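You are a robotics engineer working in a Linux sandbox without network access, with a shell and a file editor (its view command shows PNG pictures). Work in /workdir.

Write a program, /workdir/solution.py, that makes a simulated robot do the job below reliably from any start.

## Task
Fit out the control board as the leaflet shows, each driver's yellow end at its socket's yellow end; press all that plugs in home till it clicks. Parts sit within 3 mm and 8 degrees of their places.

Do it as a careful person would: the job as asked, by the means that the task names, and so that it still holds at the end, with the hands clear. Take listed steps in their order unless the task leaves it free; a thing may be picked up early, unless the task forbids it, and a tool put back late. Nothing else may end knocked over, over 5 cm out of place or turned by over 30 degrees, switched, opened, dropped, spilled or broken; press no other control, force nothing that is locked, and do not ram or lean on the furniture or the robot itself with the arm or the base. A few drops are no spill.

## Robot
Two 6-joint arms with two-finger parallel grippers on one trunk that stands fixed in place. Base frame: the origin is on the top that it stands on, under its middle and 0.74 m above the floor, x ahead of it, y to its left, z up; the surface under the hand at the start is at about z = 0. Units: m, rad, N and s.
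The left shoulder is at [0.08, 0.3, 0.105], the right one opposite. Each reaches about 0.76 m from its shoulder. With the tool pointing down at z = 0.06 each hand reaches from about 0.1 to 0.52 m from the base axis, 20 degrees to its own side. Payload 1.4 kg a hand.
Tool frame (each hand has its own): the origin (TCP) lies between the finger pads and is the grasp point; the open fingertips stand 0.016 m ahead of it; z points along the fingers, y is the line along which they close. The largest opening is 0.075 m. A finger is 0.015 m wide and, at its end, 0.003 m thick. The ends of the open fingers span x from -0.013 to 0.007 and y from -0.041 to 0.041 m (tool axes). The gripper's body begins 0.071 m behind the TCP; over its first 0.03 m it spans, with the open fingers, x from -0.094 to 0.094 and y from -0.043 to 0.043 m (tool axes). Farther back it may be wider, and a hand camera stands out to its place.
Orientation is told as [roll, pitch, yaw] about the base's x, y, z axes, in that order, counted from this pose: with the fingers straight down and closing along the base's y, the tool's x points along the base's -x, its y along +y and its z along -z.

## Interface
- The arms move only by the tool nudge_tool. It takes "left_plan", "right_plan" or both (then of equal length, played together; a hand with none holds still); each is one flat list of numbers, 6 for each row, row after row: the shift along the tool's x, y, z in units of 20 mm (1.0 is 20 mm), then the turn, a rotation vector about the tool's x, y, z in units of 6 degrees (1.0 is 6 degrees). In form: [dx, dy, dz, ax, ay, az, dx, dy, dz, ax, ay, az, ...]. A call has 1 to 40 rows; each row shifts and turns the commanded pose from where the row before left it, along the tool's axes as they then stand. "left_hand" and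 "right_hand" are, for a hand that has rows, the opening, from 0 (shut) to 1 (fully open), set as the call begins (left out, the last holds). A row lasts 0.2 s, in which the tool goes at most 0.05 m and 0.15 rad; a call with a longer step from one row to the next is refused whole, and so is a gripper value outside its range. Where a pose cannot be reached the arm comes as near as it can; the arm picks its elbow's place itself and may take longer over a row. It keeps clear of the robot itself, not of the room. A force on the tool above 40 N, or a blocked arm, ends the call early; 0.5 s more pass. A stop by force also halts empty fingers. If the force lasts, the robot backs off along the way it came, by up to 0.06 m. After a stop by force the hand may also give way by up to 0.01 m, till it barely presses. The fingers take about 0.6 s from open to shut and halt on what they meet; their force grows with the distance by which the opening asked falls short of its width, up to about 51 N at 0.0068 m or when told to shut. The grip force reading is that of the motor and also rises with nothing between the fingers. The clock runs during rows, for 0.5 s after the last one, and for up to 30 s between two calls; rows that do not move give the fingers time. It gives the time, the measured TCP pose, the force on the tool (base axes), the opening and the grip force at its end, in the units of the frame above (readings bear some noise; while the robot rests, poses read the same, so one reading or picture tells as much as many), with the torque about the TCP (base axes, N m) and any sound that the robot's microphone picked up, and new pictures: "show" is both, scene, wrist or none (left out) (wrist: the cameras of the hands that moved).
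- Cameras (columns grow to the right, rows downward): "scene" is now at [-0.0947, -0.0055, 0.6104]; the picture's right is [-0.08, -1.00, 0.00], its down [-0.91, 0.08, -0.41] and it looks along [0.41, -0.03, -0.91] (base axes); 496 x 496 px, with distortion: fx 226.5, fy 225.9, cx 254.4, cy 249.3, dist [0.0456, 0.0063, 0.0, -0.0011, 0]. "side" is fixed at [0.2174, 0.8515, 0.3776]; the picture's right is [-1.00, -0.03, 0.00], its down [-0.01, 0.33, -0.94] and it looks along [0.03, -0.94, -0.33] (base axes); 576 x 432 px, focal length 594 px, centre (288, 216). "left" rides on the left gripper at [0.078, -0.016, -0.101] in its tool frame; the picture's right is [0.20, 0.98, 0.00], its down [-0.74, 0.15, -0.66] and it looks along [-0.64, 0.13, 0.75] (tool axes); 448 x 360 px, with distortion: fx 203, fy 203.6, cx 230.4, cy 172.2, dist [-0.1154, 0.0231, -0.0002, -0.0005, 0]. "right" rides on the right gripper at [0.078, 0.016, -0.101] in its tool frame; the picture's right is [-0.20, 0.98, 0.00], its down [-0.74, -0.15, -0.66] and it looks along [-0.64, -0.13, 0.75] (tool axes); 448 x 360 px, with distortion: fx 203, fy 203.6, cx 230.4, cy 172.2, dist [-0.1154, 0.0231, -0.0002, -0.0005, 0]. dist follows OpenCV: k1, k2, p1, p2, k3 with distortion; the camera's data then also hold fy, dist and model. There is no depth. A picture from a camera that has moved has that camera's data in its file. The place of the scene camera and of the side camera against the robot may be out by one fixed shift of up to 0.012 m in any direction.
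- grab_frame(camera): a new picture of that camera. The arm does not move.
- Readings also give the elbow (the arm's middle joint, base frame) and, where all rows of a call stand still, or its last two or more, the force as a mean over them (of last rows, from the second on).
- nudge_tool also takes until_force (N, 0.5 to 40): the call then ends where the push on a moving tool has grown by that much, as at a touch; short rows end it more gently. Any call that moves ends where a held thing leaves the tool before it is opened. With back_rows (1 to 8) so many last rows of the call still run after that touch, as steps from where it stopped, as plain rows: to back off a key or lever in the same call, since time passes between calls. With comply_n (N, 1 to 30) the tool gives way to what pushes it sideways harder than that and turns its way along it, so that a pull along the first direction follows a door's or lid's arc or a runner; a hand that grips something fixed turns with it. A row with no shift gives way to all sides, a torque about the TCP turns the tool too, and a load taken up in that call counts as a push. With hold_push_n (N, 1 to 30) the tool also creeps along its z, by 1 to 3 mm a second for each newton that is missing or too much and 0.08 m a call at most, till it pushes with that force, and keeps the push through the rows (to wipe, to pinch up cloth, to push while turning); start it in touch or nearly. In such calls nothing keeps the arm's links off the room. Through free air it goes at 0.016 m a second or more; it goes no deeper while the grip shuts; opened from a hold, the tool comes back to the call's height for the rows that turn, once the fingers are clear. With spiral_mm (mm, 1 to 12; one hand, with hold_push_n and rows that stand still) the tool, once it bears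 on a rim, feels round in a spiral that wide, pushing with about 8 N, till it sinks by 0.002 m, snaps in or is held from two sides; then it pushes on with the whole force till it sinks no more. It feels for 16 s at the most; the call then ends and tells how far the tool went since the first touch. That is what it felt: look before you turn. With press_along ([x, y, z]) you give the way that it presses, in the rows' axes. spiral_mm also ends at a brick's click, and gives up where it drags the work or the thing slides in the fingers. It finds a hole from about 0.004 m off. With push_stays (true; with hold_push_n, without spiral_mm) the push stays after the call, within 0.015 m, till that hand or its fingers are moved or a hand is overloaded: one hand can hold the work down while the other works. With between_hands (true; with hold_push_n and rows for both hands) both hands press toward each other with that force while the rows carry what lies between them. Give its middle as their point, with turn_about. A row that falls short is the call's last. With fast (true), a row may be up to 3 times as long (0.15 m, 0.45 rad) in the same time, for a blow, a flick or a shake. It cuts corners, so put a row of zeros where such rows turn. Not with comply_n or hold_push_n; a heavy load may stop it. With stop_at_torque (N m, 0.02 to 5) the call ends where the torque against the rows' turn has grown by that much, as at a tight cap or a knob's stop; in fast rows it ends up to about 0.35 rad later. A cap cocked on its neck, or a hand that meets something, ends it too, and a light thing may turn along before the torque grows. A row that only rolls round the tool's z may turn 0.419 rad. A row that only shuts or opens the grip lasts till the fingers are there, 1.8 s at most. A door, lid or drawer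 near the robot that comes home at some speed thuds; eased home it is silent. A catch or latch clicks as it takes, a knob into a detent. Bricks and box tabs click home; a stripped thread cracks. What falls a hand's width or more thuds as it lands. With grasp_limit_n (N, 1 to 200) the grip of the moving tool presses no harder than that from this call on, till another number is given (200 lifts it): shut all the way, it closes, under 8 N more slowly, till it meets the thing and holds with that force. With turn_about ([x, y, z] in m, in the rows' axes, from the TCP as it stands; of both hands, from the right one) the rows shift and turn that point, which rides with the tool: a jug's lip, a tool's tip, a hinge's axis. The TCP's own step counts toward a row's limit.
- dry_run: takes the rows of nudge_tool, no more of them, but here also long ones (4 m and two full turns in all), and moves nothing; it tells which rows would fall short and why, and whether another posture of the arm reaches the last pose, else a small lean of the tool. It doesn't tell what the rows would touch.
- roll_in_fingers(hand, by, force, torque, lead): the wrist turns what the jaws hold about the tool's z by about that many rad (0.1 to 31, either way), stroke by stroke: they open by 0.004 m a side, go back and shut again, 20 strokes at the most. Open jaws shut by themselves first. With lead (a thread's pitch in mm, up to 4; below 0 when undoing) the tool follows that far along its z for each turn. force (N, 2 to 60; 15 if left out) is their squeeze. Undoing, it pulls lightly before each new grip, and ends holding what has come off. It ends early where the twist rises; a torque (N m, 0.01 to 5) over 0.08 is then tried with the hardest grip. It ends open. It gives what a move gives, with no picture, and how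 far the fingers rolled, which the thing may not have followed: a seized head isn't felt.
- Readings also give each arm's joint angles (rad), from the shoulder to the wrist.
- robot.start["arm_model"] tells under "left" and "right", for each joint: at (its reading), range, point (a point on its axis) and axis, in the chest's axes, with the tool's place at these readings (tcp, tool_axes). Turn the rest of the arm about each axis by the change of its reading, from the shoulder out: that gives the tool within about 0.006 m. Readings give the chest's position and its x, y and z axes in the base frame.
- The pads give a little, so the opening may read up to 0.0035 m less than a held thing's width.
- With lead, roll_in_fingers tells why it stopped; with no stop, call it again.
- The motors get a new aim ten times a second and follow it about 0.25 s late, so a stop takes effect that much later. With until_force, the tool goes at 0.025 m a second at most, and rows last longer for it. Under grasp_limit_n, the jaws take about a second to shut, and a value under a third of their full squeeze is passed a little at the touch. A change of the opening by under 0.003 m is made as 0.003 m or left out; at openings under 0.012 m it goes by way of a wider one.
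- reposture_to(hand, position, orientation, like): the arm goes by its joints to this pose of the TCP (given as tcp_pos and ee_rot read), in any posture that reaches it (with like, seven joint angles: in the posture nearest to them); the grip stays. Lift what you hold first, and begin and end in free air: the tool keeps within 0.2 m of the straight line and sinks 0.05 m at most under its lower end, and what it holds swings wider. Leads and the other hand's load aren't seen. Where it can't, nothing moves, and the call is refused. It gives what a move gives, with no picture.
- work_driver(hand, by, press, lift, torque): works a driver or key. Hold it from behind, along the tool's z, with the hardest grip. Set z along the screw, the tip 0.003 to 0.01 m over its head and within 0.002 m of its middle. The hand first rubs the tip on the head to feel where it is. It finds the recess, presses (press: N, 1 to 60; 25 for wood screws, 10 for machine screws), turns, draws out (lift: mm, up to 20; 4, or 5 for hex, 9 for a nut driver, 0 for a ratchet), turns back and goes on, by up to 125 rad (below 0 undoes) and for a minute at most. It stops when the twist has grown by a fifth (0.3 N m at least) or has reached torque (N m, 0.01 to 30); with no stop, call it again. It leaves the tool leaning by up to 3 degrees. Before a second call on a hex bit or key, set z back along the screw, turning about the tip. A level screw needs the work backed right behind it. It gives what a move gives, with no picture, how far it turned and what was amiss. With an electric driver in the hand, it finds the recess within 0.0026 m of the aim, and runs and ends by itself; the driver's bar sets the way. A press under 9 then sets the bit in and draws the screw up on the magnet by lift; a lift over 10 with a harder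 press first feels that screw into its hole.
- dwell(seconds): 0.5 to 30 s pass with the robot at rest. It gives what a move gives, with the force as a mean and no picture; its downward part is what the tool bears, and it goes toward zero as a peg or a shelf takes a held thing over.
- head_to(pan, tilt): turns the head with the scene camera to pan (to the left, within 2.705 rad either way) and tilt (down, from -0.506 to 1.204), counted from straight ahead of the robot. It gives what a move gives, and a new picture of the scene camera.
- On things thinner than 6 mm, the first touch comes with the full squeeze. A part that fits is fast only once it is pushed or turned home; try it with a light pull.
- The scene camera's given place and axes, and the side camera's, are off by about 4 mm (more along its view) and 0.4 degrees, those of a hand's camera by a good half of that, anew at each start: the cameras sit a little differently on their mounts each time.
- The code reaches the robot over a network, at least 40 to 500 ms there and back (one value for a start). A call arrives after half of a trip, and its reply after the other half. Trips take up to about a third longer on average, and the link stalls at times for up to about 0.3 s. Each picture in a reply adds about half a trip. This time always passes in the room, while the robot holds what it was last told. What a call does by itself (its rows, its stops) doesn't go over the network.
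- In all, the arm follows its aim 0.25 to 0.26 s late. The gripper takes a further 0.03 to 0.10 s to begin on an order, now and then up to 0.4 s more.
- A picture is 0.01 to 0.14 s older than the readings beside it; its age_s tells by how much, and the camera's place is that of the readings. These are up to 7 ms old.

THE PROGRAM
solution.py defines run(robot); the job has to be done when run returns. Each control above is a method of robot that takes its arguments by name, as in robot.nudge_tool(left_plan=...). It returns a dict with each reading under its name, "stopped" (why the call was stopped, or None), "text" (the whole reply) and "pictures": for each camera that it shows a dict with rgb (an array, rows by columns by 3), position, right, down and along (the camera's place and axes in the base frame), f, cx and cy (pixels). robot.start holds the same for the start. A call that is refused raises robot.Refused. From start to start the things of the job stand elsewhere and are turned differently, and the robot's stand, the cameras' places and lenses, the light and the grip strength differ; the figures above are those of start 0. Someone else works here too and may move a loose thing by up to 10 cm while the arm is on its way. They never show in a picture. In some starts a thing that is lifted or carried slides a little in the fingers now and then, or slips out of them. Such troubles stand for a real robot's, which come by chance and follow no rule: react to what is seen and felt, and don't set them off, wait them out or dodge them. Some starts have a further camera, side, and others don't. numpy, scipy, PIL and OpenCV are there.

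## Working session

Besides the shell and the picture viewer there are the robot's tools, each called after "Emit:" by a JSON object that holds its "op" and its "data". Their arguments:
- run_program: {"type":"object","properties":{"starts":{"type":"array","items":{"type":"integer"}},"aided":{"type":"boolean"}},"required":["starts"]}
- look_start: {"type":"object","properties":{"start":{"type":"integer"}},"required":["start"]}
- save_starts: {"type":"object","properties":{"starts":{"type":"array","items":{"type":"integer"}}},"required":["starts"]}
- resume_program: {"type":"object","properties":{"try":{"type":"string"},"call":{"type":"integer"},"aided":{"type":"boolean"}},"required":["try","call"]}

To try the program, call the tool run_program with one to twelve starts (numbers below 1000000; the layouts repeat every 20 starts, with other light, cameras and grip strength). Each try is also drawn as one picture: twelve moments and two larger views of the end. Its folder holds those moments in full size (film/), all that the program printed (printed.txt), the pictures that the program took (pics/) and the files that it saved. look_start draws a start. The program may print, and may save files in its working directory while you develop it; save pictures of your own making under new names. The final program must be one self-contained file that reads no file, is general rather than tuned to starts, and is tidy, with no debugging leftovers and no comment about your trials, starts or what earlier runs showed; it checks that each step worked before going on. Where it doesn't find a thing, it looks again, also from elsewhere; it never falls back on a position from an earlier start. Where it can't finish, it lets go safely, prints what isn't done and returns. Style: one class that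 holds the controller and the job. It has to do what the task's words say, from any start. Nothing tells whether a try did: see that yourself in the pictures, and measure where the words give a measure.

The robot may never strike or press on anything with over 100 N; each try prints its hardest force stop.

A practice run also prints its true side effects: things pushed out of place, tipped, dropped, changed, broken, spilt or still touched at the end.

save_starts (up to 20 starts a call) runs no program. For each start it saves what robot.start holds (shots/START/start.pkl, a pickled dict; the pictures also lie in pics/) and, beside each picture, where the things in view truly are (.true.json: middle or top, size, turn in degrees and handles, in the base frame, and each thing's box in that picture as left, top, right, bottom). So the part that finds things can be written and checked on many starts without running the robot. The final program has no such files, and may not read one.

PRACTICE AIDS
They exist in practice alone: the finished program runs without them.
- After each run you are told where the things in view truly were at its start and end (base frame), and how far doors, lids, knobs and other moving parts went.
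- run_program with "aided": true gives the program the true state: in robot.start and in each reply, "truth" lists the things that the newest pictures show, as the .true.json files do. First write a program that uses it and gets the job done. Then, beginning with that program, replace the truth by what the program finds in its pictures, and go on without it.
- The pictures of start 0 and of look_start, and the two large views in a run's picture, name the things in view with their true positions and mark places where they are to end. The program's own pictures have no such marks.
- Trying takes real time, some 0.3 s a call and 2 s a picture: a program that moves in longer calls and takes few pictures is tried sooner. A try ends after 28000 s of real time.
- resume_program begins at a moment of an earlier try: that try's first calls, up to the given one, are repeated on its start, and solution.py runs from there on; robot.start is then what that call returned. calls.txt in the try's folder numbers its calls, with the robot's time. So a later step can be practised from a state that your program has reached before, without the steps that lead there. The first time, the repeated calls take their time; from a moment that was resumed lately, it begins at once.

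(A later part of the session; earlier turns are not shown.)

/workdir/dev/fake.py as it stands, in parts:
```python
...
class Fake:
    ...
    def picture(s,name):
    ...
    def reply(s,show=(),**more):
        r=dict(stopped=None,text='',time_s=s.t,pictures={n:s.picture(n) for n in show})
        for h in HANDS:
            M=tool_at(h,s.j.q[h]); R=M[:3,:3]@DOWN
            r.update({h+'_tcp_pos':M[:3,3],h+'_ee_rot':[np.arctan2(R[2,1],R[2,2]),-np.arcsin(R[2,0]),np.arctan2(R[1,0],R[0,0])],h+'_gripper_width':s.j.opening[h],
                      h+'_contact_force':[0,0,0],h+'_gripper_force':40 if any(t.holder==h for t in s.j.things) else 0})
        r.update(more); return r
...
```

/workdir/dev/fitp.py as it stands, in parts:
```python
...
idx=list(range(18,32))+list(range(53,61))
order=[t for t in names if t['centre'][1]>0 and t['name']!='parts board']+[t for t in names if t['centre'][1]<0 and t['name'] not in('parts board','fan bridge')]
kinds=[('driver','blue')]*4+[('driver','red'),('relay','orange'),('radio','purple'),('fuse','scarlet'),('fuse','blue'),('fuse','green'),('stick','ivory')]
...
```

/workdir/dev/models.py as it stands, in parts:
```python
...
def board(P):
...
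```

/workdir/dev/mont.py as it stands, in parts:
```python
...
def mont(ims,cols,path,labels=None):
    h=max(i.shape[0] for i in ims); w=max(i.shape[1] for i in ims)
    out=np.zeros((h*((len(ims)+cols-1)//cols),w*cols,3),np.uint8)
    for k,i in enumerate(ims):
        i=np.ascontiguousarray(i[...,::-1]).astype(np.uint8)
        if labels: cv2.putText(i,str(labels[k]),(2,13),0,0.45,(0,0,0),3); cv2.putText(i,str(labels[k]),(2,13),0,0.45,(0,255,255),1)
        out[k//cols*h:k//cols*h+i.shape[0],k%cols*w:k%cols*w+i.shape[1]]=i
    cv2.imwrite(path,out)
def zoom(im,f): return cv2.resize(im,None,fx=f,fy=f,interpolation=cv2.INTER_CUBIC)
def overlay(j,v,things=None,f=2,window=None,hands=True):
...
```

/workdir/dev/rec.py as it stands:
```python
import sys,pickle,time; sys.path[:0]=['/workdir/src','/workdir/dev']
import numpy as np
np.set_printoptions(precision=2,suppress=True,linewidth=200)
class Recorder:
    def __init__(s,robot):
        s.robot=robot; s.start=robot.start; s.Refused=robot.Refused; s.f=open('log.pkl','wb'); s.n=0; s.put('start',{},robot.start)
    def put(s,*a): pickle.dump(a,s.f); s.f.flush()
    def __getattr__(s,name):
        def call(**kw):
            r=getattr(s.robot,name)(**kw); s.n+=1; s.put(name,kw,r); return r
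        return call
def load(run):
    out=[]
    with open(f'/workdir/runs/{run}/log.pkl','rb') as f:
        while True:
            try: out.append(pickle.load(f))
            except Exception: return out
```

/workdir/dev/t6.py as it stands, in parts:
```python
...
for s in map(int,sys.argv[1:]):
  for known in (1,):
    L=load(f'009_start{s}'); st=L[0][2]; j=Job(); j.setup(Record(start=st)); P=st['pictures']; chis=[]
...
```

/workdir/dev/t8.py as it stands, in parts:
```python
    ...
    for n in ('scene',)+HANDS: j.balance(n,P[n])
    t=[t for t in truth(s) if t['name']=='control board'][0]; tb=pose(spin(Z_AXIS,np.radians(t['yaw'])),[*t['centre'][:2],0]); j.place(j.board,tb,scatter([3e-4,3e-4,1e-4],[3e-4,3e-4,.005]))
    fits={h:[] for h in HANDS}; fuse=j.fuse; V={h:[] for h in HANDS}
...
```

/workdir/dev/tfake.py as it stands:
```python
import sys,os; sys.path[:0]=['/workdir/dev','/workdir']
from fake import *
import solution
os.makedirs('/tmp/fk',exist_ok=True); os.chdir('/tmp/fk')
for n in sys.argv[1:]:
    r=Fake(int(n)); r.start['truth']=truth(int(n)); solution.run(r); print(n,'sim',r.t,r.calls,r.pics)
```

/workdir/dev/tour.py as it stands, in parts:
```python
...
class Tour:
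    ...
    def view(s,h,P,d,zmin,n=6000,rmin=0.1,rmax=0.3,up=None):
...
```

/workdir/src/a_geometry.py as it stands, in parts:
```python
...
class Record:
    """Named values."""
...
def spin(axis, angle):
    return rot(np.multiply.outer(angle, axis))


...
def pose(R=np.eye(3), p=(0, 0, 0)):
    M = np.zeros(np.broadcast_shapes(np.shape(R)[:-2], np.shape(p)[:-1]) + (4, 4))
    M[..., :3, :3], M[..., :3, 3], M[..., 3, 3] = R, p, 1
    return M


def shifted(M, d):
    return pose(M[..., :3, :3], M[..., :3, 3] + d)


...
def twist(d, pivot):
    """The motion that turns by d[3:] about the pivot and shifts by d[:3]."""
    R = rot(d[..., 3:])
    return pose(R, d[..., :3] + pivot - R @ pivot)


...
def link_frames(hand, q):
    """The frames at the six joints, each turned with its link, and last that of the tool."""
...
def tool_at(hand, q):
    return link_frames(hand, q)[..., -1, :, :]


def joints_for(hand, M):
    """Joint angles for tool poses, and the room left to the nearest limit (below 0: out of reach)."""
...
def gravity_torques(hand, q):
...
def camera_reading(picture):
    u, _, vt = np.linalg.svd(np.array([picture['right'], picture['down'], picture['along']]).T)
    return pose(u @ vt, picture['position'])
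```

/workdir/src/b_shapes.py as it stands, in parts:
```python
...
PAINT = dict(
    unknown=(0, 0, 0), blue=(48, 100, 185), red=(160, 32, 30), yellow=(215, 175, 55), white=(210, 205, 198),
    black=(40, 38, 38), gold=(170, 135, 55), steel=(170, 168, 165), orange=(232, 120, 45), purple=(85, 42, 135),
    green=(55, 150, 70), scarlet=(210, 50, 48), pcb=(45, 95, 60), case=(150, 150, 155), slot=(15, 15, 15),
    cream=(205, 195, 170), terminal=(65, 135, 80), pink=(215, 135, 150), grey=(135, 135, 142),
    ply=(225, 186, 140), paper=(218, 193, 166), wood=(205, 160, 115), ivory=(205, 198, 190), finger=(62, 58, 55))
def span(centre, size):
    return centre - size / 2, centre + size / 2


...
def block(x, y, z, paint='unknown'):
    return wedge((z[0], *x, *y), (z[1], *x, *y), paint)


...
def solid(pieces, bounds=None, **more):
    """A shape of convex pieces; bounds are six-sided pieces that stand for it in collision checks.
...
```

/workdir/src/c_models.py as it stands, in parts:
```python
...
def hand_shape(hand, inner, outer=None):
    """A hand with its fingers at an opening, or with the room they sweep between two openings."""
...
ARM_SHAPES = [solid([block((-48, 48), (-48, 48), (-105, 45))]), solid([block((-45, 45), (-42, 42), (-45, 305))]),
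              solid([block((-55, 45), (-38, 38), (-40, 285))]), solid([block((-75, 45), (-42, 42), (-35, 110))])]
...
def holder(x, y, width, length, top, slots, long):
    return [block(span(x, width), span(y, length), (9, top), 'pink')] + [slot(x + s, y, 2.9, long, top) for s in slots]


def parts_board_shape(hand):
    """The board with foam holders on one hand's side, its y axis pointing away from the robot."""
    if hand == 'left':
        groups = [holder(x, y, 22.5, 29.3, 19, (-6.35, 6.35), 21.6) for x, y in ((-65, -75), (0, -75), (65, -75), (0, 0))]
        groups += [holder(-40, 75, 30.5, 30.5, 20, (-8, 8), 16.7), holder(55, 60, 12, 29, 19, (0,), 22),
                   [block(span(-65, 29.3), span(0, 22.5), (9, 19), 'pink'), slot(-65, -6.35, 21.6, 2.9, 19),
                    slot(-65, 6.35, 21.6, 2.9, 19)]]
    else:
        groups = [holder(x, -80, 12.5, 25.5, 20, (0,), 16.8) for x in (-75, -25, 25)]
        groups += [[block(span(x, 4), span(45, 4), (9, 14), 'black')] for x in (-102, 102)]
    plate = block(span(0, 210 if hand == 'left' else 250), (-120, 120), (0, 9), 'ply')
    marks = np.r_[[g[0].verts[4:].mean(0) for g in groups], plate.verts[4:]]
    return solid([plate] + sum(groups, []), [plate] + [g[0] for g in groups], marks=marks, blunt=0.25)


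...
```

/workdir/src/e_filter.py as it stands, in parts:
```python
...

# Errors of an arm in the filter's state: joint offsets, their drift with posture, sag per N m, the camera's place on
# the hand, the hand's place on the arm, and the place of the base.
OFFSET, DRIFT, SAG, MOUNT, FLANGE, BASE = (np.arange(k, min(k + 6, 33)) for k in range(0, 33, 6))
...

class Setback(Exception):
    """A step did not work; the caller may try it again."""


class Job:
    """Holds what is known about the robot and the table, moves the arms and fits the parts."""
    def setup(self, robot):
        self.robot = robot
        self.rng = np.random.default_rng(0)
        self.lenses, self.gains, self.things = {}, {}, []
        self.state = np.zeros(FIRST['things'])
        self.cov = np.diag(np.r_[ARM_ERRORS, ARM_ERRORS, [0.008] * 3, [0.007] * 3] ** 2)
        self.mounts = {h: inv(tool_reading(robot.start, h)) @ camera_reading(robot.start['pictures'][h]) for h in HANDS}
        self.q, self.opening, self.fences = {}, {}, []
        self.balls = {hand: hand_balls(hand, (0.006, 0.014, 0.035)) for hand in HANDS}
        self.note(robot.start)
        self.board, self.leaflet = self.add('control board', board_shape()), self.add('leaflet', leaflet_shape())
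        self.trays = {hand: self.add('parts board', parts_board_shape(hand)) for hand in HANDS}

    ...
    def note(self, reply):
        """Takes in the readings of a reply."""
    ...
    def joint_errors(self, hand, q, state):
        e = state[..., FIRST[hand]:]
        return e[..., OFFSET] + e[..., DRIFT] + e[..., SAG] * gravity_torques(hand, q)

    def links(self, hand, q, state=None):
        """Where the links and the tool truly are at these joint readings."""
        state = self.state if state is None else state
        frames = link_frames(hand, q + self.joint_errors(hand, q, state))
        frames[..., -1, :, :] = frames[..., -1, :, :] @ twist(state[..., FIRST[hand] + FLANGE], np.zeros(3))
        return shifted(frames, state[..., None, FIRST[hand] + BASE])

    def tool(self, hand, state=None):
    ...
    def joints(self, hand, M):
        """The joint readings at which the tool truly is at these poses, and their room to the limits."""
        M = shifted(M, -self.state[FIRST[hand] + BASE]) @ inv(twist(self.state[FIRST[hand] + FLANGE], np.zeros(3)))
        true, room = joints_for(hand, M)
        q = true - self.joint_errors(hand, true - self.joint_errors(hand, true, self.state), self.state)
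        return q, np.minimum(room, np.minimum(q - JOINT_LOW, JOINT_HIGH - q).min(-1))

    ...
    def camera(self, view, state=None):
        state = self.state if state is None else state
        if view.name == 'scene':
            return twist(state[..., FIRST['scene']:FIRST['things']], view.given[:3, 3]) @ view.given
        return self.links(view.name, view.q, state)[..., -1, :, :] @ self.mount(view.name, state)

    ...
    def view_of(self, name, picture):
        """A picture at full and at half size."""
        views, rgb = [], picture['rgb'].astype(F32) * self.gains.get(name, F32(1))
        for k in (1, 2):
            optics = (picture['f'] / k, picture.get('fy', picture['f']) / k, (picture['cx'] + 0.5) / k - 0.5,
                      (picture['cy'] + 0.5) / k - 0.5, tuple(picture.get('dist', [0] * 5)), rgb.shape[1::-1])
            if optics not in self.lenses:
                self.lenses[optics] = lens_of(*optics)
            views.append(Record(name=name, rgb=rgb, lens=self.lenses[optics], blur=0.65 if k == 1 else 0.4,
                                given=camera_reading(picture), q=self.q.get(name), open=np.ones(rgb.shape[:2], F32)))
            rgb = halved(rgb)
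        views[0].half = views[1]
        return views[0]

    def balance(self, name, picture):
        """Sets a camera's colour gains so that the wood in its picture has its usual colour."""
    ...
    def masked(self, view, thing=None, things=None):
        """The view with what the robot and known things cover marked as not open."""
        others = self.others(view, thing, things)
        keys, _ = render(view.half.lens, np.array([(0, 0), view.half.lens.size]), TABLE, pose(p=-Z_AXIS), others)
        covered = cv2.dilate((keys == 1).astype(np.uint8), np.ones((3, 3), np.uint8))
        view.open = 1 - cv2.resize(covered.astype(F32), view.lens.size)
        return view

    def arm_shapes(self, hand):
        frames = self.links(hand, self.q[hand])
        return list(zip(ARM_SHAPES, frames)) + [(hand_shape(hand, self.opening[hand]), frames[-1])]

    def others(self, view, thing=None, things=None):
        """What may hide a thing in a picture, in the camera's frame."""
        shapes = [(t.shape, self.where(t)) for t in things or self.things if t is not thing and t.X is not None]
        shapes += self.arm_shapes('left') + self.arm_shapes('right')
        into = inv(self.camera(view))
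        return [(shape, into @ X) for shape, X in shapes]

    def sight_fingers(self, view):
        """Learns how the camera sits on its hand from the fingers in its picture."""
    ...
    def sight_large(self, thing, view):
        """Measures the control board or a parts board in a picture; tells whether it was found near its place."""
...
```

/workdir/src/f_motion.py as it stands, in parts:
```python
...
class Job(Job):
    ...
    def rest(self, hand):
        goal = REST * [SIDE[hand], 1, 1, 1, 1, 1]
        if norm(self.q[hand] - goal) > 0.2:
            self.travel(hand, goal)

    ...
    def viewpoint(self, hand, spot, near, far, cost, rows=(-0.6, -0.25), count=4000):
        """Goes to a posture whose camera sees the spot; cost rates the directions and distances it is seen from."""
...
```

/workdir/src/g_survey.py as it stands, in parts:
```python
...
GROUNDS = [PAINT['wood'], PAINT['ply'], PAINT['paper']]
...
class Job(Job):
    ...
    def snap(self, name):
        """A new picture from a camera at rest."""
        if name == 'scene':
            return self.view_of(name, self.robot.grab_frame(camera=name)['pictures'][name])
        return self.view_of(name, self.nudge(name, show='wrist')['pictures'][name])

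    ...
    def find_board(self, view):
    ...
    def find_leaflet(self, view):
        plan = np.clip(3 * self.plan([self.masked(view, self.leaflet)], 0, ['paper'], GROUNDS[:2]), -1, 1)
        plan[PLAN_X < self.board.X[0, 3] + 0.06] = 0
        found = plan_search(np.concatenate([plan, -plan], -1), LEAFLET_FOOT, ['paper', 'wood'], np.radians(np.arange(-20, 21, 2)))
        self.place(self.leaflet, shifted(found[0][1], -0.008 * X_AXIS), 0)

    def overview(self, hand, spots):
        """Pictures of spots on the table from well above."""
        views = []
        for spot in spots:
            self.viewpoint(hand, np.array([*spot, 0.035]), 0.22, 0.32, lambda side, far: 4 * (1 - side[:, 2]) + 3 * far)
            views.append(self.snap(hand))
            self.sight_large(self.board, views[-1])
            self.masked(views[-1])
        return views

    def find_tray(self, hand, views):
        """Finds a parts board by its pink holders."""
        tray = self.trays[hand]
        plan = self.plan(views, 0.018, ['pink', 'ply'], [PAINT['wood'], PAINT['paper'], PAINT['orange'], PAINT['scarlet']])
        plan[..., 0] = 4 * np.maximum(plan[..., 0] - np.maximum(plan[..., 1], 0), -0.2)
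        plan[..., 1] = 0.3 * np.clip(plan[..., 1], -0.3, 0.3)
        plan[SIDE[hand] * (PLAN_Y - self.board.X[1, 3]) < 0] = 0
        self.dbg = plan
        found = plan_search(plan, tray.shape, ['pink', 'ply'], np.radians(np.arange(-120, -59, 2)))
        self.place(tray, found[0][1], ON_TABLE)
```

```bash
cd /workdir; python3 - <<'E'
s=open('src/e_filter.py').read()
a=s.index('# Errors of an arm'); b=s.index('class Setback')
s=s[:a]+'''# Errors of an arm in the filter's state: joint offsets, their drift with posture, sag per N m, camera mount, base.
OFFSET, DRIFT, SAG, MOUNT, BASE = (np.arange(k, min(k + 6, 27)) for k in range(0, 27, 6))
DRIFT_SIZE = 0.0025
ARM_ERRORS = np.r_[np.radians([0.8, 0.7, 0.9, 4, 2.2, 3.2]), [DRIFT_SIZE] * 6, np.array([1, 1, 1.5, 3, 5, 5]) * 1e-3,
                   [0.0028] * 3, [0.003] * 3, [0.0025] * 3]
USUAL_SAG = np.array([0, 0.5, 1.5, 3.5, 2, 0]) * 1e-3
FIRST = {'left': 0, 'right': 27, 'scene': 54, 'things': 60}


def arm_scatter(hand):
    """Covariance of an arm's errors: whatever its joints' offsets are, its readings are nearly right at home."""
    home = joints_for(hand, pose(DOWN, [0.4, 0.3 * SIDE[hand], 0.12]))[0]
    mix = np.diag(ARM_ERRORS)
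    mix[BASE, :6] = (tool_at(hand, home) - tool_at(hand, home + mix[:6, :6] / 100))[:, :3, 3].T * 100
    return mix @ mix.T


'''+s[b:]
s=s.replace('''        frames = link_frames(hand, q + self.joint_errors(hand, q, state))
        frames[..., -1, :, :] = frames[..., -1, :, :] @ twist(state[..., FIRST[hand] + FLANGE], np.zeros(3))
        return shifted(frames, state[..., None, FIRST[hand] + BASE])
''','''        return shifted(link_frames(hand, q + self.joint_errors(hand, q, state)), state[..., None, FIRST[hand] + BASE])
''')
s=s.replace('''        M = shifted(M, -self.state[FIRST[hand] + BASE]) @ inv(twist(self.state[FIRST[hand] + FLANGE], np.zeros(3)))
        true, room = joints_for(hand, M)
''','''        true, room = joints_for(hand, shifted(M, -self.state[FIRST[hand] + BASE]))
''')
s=s.replace('''        self.cov = np.diag(np.r_[ARM_ERRORS, ARM_ERRORS, [0.008] * 3, [0.007] * 3] ** 2)
''','''        self.cov = np.diag(np.r_[np.zeros(FIRST['scene']), [0.008] * 3, [0.007] * 3] ** 2)
        for hand in HANDS:
            cells = slice(FIRST[hand], FIRST[hand] + len(ARM_ERRORS))
            self.cov[cells, cells] = arm_scatter(hand)
''')
s=s.replace("e[..., SAG] * gravity_torques(hand, q)","(e[..., SAG] + USUAL_SAG) * gravity_torques(hand, q)")
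open('src/e_filter.py','w').write(s)
E
sed -i "s/for known in (1,)/for known in (0,)/" dev/t6.py; python3 dev/t6.py 0 3 7 9 16 18
```

```text
0 0 chi [6 0 2 1 3 2 1 1 2 3 4 6 5 1 1 3 5 5 1] board [-0.4   0.35 -1.94] [1.93 1.82 4.5 ]
   l [ 0.  -0.4 -0.2  0.4 -0.7 -2.9] [0.3 0.3 0.6 0.6 0.1 0.2] [ 0.7  0.1  0.3 -0.5] base [ 1.6  1.1 -2.3] [2.4 2.3 2.7] tcp [-1.  1. -3.] tray [ -1.   1. -11.] [2. 2. 5.]
   r [ 0.6  0.3 -0.3  0.4  2.5  0.2] [0.3 0.3 0.8 0.8 0.2 0.3] [ 0.2 -0.1  0.8  1.4] base [ 0.8  2.  -0.1] [2.4 2.3 3.6] tcp [-1. -2. -3.] tray [ 3.  4. -5.] [2. 2. 6.]
3 0 chi [ 2  0  4  2 10  0  3  1  3  1  2  1  2  1  2  7  5  3] board [-1.31  0.33  0.82] [2.07 1.82 4.95]
   l [ 0.3  0.2  0.   3.4  0.1 -0.1] [0.3 0.2 0.8 0.8 0.1 0.2] [-0.5  0.5  1.6 -5.7] base [14.4  0.2 -1.5] [2.4 2.5 3.5] tcp [-1.  1. -2.] tray [-1.  2. -3.] [3. 2. 5.]
   r [-0.8 -0.2  0.2 -4.  -2.1 -0.6] [0.3 0.5 0.8 0.9 0.2 0.3] [ 1.1  0.4  0.3 -0.3] base [-15.7  -1.5   2.5] [3.  2.5 4.2] tcp [-1. -1. -6.] tray [  1.   1. -35.] [10. 10. 50.]
7 0 chi [ 3  0  3  1  2  1  3  2  4  2 10  2  0  3  1  2  2] board [ 0.78 -0.22 -9.92] [1.96 1.74 4.76]
   l [ 0.5 -0.2 -1.  -5.5 -0.4 -0.7] [0.3 0.4 0.6 0.5 0.1 0.2] [ 0.1 -0.1  0.1  1.8] base [-26.2  -2.8  -1.6] [2.5 2.4 2.3] tcp [-1.  1. -3.] tray [ -0.   2. -14.] [2. 2. 5.]
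   r [-0.5 -0.5  0.2  1.2 -0.6 -4.2] [0.3 0.4 0.7 0.6 0.2 0.3] [-0.3 -0.   0.2 -0.5] base [ 5.9  2.7 -1.3] [2.6 2.5 3.1] tcp [-1. -2. -1.] tray [  4.   2. -11.] [2. 2. 7.]
9 0 chi [2 0 1 1 0 1 1 1 5 2 0 6 4 1 1 5 3 1 1 9 3 4] board [ -0.74   0.58 -12.29] [2.04 1.73 4.72]
   l [ 0.3 -0.1 -0.1  0.   0.5 -1.6] [0.3 0.3 0.8 0.9 0.1 0.2] [ 0.3 -0.6 -0.2  1.8] base [0.2 1.8 0.3] [2.5 2.5 4.1] tcp [-0.  1. -2.] tray [-1.  1. -5.] [3. 2. 6.]
   r [ 0.1 -0.3 -0.2  4.2  1.6 -3.8] [0.3 0.4 0.7 0.7 0.1 0.2] [0.  1.  3.4 3.9] base [17.   6.5 -6.3] [2.7 2.4 3.4] tcp [-2. -0. -3.] tray [ 2.  4. -5.] [2. 2. 6.]
16 0 chi [1 0 1 2 3 0 1 3 1 0 9 1 3 3 1 1 3 3 1] board [-1.21  0.12  2.5 ] [2.   1.8  4.78]
   l [-0.1 -0.1 -0.5  2.6 -1.  -1.7] [0.3 0.2 0.8 0.8 0.1 0.2] [-0.5 -0.   1.9  3.5] base [ 9.   0.5 -3.6] [2.4 2.4 3.7] tcp [-1.  1. -0.] tray [-2.  1.  2.] [2. 2. 5.]
   r [ 0.1 -0.  -0.3 -1.   1.3 -0.1] [0.3 0.4 0.6 0.5 0.2 0.2] [0.5 0.  0.2 1.5] base [-5.4  1.7  0.7] [2.7 2.4 2.5] tcp [-2. -2. -3.] tray [ 5.  5. 17.] [10. 10. 50.]
18 0 chi [ 8  0  2  3  0  2  1  1  1  4 15  2 12  2  1  0  2  1  2] board [ 0.14  0.47 -3.1 ] [1.98 1.75 4.72]
   l [ 0.4 -0.5 -0.3  1.2  0.5  4.5] [0.3 0.3 0.6 0.7 0.1 0.2] [ 0.5 -0.7  0.9  0. ] base [ 3.8 -4.3 -2.5] [2.5 2.5 3. ] tcp [-1. -0. -1.] tray [-0. -1. -4.] [2. 2. 5.]
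   r [-0.3 -0.1  0.1 -0.8  0.3  1.6] [0.3 0.5 0.8 1.  0.1 0.3] [-0.3 -0.3  0.4  0.7] base [-2.4  1.2  1.1] [3.  2.8 4.6] tcp [-0. -0. -1.] tray [6. 4. 6.] [2. 2. 6.]
```

```bash
cd /workdir; python3 - <<'E'
s=open('src/e_filter.py').read()
s=s.replace("self.links(view.name, view.q, state)","self.links(view.name, view.q[view.name], state)")
s=s.replace("given=camera_reading(picture), q=self.q.get(name), open=np.ones(rgb.shape[:2], F32)))","given=camera_reading(picture), q=dict(self.q), opening=dict(self.opening),\n                                open=np.ones(rgb.shape[:2], F32)))")
s=s.replace('''    def arm_shapes(self, hand):
        frames = self.links(hand, self.q[hand])
        return list(zip(ARM_SHAPES, frames)) + [(hand_shape(hand, self.opening[hand]), frames[-1])]
''','''    def arm_shapes(self, hand, view=None):
        """An arm and its hand as they stand now, or as they stood for a picture."""
        frames = self.links(hand, (view or self).q[hand])
        return list(zip(ARM_SHAPES, frames)) + [(hand_shape(hand, (view or self).opening[hand]), frames[-1])]
''')
s=s.replace("shapes += self.arm_shapes('left') + self.arm_shapes('right')","shapes += self.arm_shapes('left', view) + self.arm_shapes('right', view)")
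s=s.replace("for t in things or self.things if","for t in (self.things if things is None else things) if")
open('src/e_filter.py','w').write(s)
s=open('src/c_models.py').read()
s=s.replace("holder(x, -80, 12.5, 25.5, 20, (0,), 16.8) for x in (-75, -25, 25)","holder(x, -77.5, 12.5, 25.5, 20, (0,), 16.8) for x in (-77.5, -27.5, 22.5)").replace("span(x, 4), span(45, 4), (9, 14), 'black')] for x in (-102, 102)","span(x, 4), span(47.5, 4), (9, 14), 'black')] for x in (-104.5, 99.5)")
open('src/c_models.py','w').write(s)
E
cat > dev/surv.py <<'E'
from rec import *
from mont import *
from g_survey import *
from fake import truth
def survey(s,run='009',log=None):
    L=load(f'{run}_start{s}'); st=L[0][2]; j=Job(); j.setup(Record(start=st)); P=st['pictures']; j.log=log or (lambda *a:None)
    for n in ('scene',)+HANDS: j.balance(n,P[n])
    v=j.view_of('scene',P['scene']); j.find_board(v); j.find_leaflet(v); V={'left':[],'right':[],'scene':[]}
    for k,(n,kw,r) in enumerate(L[1:45],1):
        if 'time_s' in r: j.note(r)
        for c,p in r.get('pictures',{}).items():
            v=j.view_of(c,p); j.sight_large(j.board,v); V[c].append(j.masked(v,things=[j.board,j.leaflet]))
            if len(V[c])==5:
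                m=j.view_of(c,dict(p,rgb=np.mean([u.rgb for u in V[c]],0)/j.gains[c])); j.sight_fingers(m)
                j.find_tray(c,V[c]+V['scene']); r=[j.sight_large(j.trays[c],u) for u in V[c]]; print(s,c,r)
            if len(V[c])>5: j.sight_large(j.trays[c],v)
    return j,V
E
cat > dev/t11.py <<'E'
from surv import *
ims=[]; ov=[]
for s in (0,3,7,9,16,18):
    j,V=survey(s); W=V['left'][:5]+V['right'][:5]+V['scene']; ov+=[overlay(j,V['right'][k],window=np.array([(0,0),(448,230)]),f=1.3) for k in (6,)]
    paints=['blue','red','green','orange','purple','ivory','grey']
    plan=j.plan(W,.014,paints,GROUNDS[:2]+[PAINT['pink']]); best=plan.argmax(-1); im=np.array([(0,80,255),(255,0,0),(0,255,0),(255,160,0),(200,0,255),(255,255,255),(120,120,120)])[best]*np.clip(plan.max(-1)*1.5,0,1)[...,None]
    ims.append(zoom(im.transpose(1,0,2)[::-1,::-1].astype(np.uint8),1.25))
mont(ims+ov,3,'v/a.png')
E
python3 dev/t11.py
```

```text
0 left [False, True, True, True, False]
0 right [False, False, False, False, False]
3 left [False, True, True, True, True]
3 right [False, False, True, False, False]
7 left [False, True, True, True, False]
7 right [False, True, False, True, False]
9 left [False, True, True, True, True]
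9 right [False, False, False, False, True]
16 left [False, True, True, True, True]
16 right [True, False, True, False, False]
18 left [True, True, True, True, True]
18 right [False, False, True, True, False]
```

View /workdir/v/a.png

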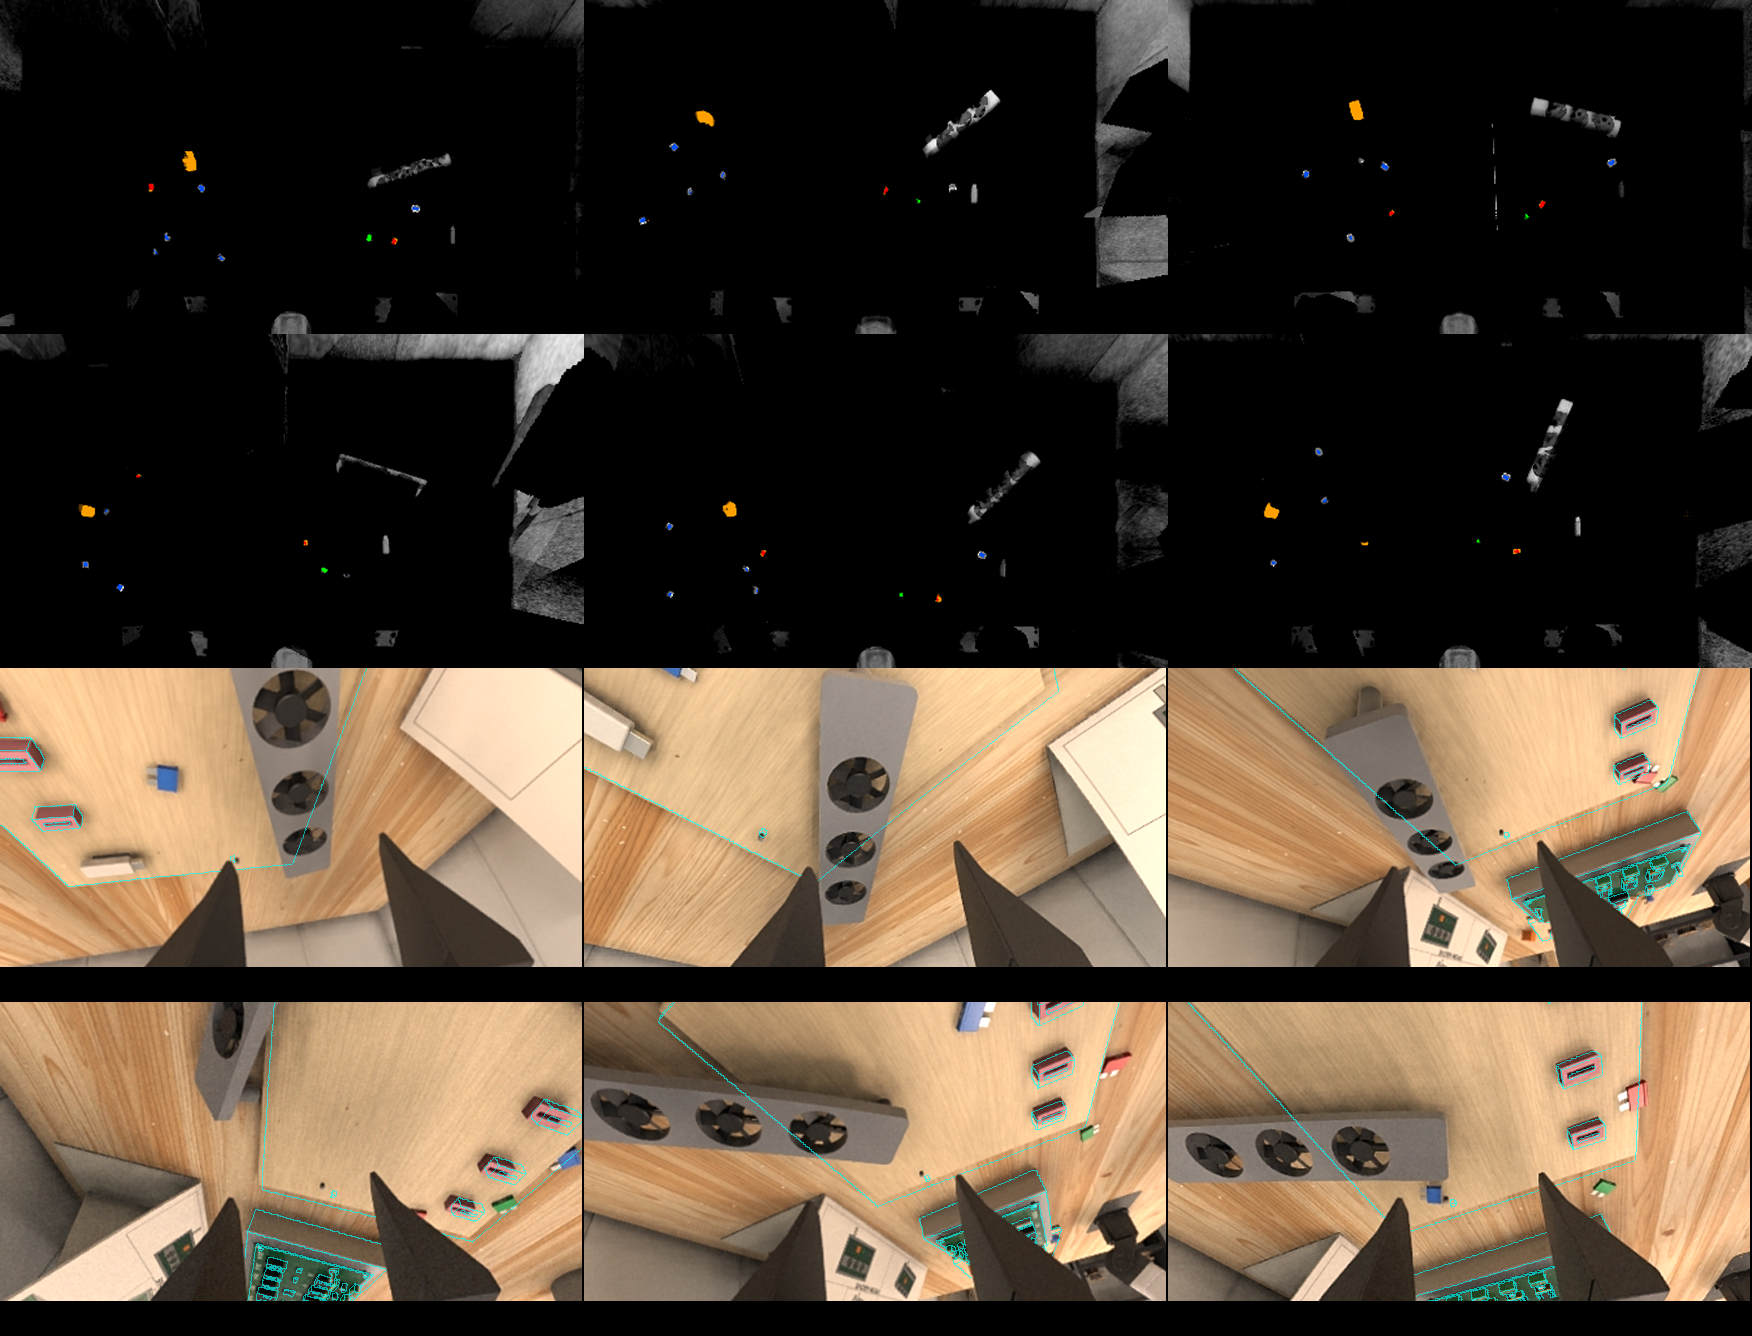

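```bash
cd /workdir; cat >> src/g_survey.py <<'E'

    def fence_in(self, tall):
        """Keeps the arms over the table, and above a height while it is unknown what stands there."""
        y = self.board.X[1, 3] / MM
        walls = [block((-300, 900), (y - 900, y - 640), (0, 900)), block((-300, 900), (y + 640, y + 900), (0, 900))]
        self.fences = [(solid(walls + [block((130, 800), (-900, 900), (-10, tall / MM))]), np.eye(4))]

    def survey(self):
        """Finds the large things and calibrates both arms on them."""
        for name, picture in self.robot.start['pictures'].items():
            if name in FIRST:
                self.balance(name, picture)
        scene = self.view_of('scene', self.robot.start['pictures']['scene'])
        self.find_board(scene)
        self.find_leaflet(scene)
        self.fence_in(0.065)
        for hand in HANDS:
            self.rest(hand)
        scene = self.masked(self.snap('scene'))
        self.sweep = [scene]
        for hand in HANDS:
            x, y = self.board.X[:2, 3]
            spots = [(x, y)] + [(x, y + SIDE[hand] * out) for x, out in ((0.2, 0.17), (0.42, 0.2), (0.42, 0.38), (0.22, 0.38))]
            views = self.overview(hand, spots)
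            mean = dict(self.reply['pictures'][hand], rgb=np.mean([view.rgb for view in views], 0) / self.gains[hand])
            self.sight_fingers(self.view_of(hand, mean))
            self.find_tray(hand, views + [scene])
            for view in views:
                self.sight_large(self.trays[hand], view)
            self.sweep += views
            self.rest(hand)
        self.fence_in(0)
E
sed -i "s/self.masked(views\[-1\])/self.masked(views[-1], things=[self.board, self.leaflet])/" src/g_survey.py
cat > solution.py <<'E'
import sys; sys.path[:0]=['/workdir/dev']
from rec import *
from g_survey import *
def run(robot):
    robot=Recorder(robot); j=Job(); j.setup(robot); f=open('notes.txt','w'); j.log=lambda *w: print(*[np.round(x,2) if isinstance(x,(float,np.ndarray)) else x for x in w],file=f,flush=True)
    j.survey(); T=[t for t in robot.start['truth'] if t['name'] not in('control board','leaflet','parts board')]
    j.fences+=[(solid([block(span(0,a),span(0,b),(0,t['foot_top_z'][1]*1e3))]),pose(spin(Z_AXIS,np.radians(t['yaw'])),[*t['centre'][:2],0])) for t in T for a,b in [(230,60) if t['name']=='fan bridge' else (44,44)]]
    for h in HANDS:
        for t in T:
            c=np.array(t['centre'])
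            if (c[1]>j.board.X[1,3])!=(h=='left'): continue
            seen=[]; big=t['name']=='fan bridge'
            for k in range(3):
                try:
                    seen.append(j.viewpoint(h,c,.2 if big else .1,.3 if big else .19,lambda side,far:8*far+(1.5*(1-side[:,2]) if not seen else 3*np.maximum((side@np.array(seen).T).max(1)-.6,0)+4*np.maximum(.55-side[:,2],0))))
                except Setback as e: print(h,e); continue
                v=j.snap(h); robot.put('tag',dict(t=t,k=k),{}); j.sight_large(j.board,v); j.sight_large(j.trays[h],v)
        j.rest(h)
    print('cpu',time.process_time())
E
python3 dev/tfake.py 3
```

```text
cpu 25.166735563
3 sim 217.6000000000001 98 50
```

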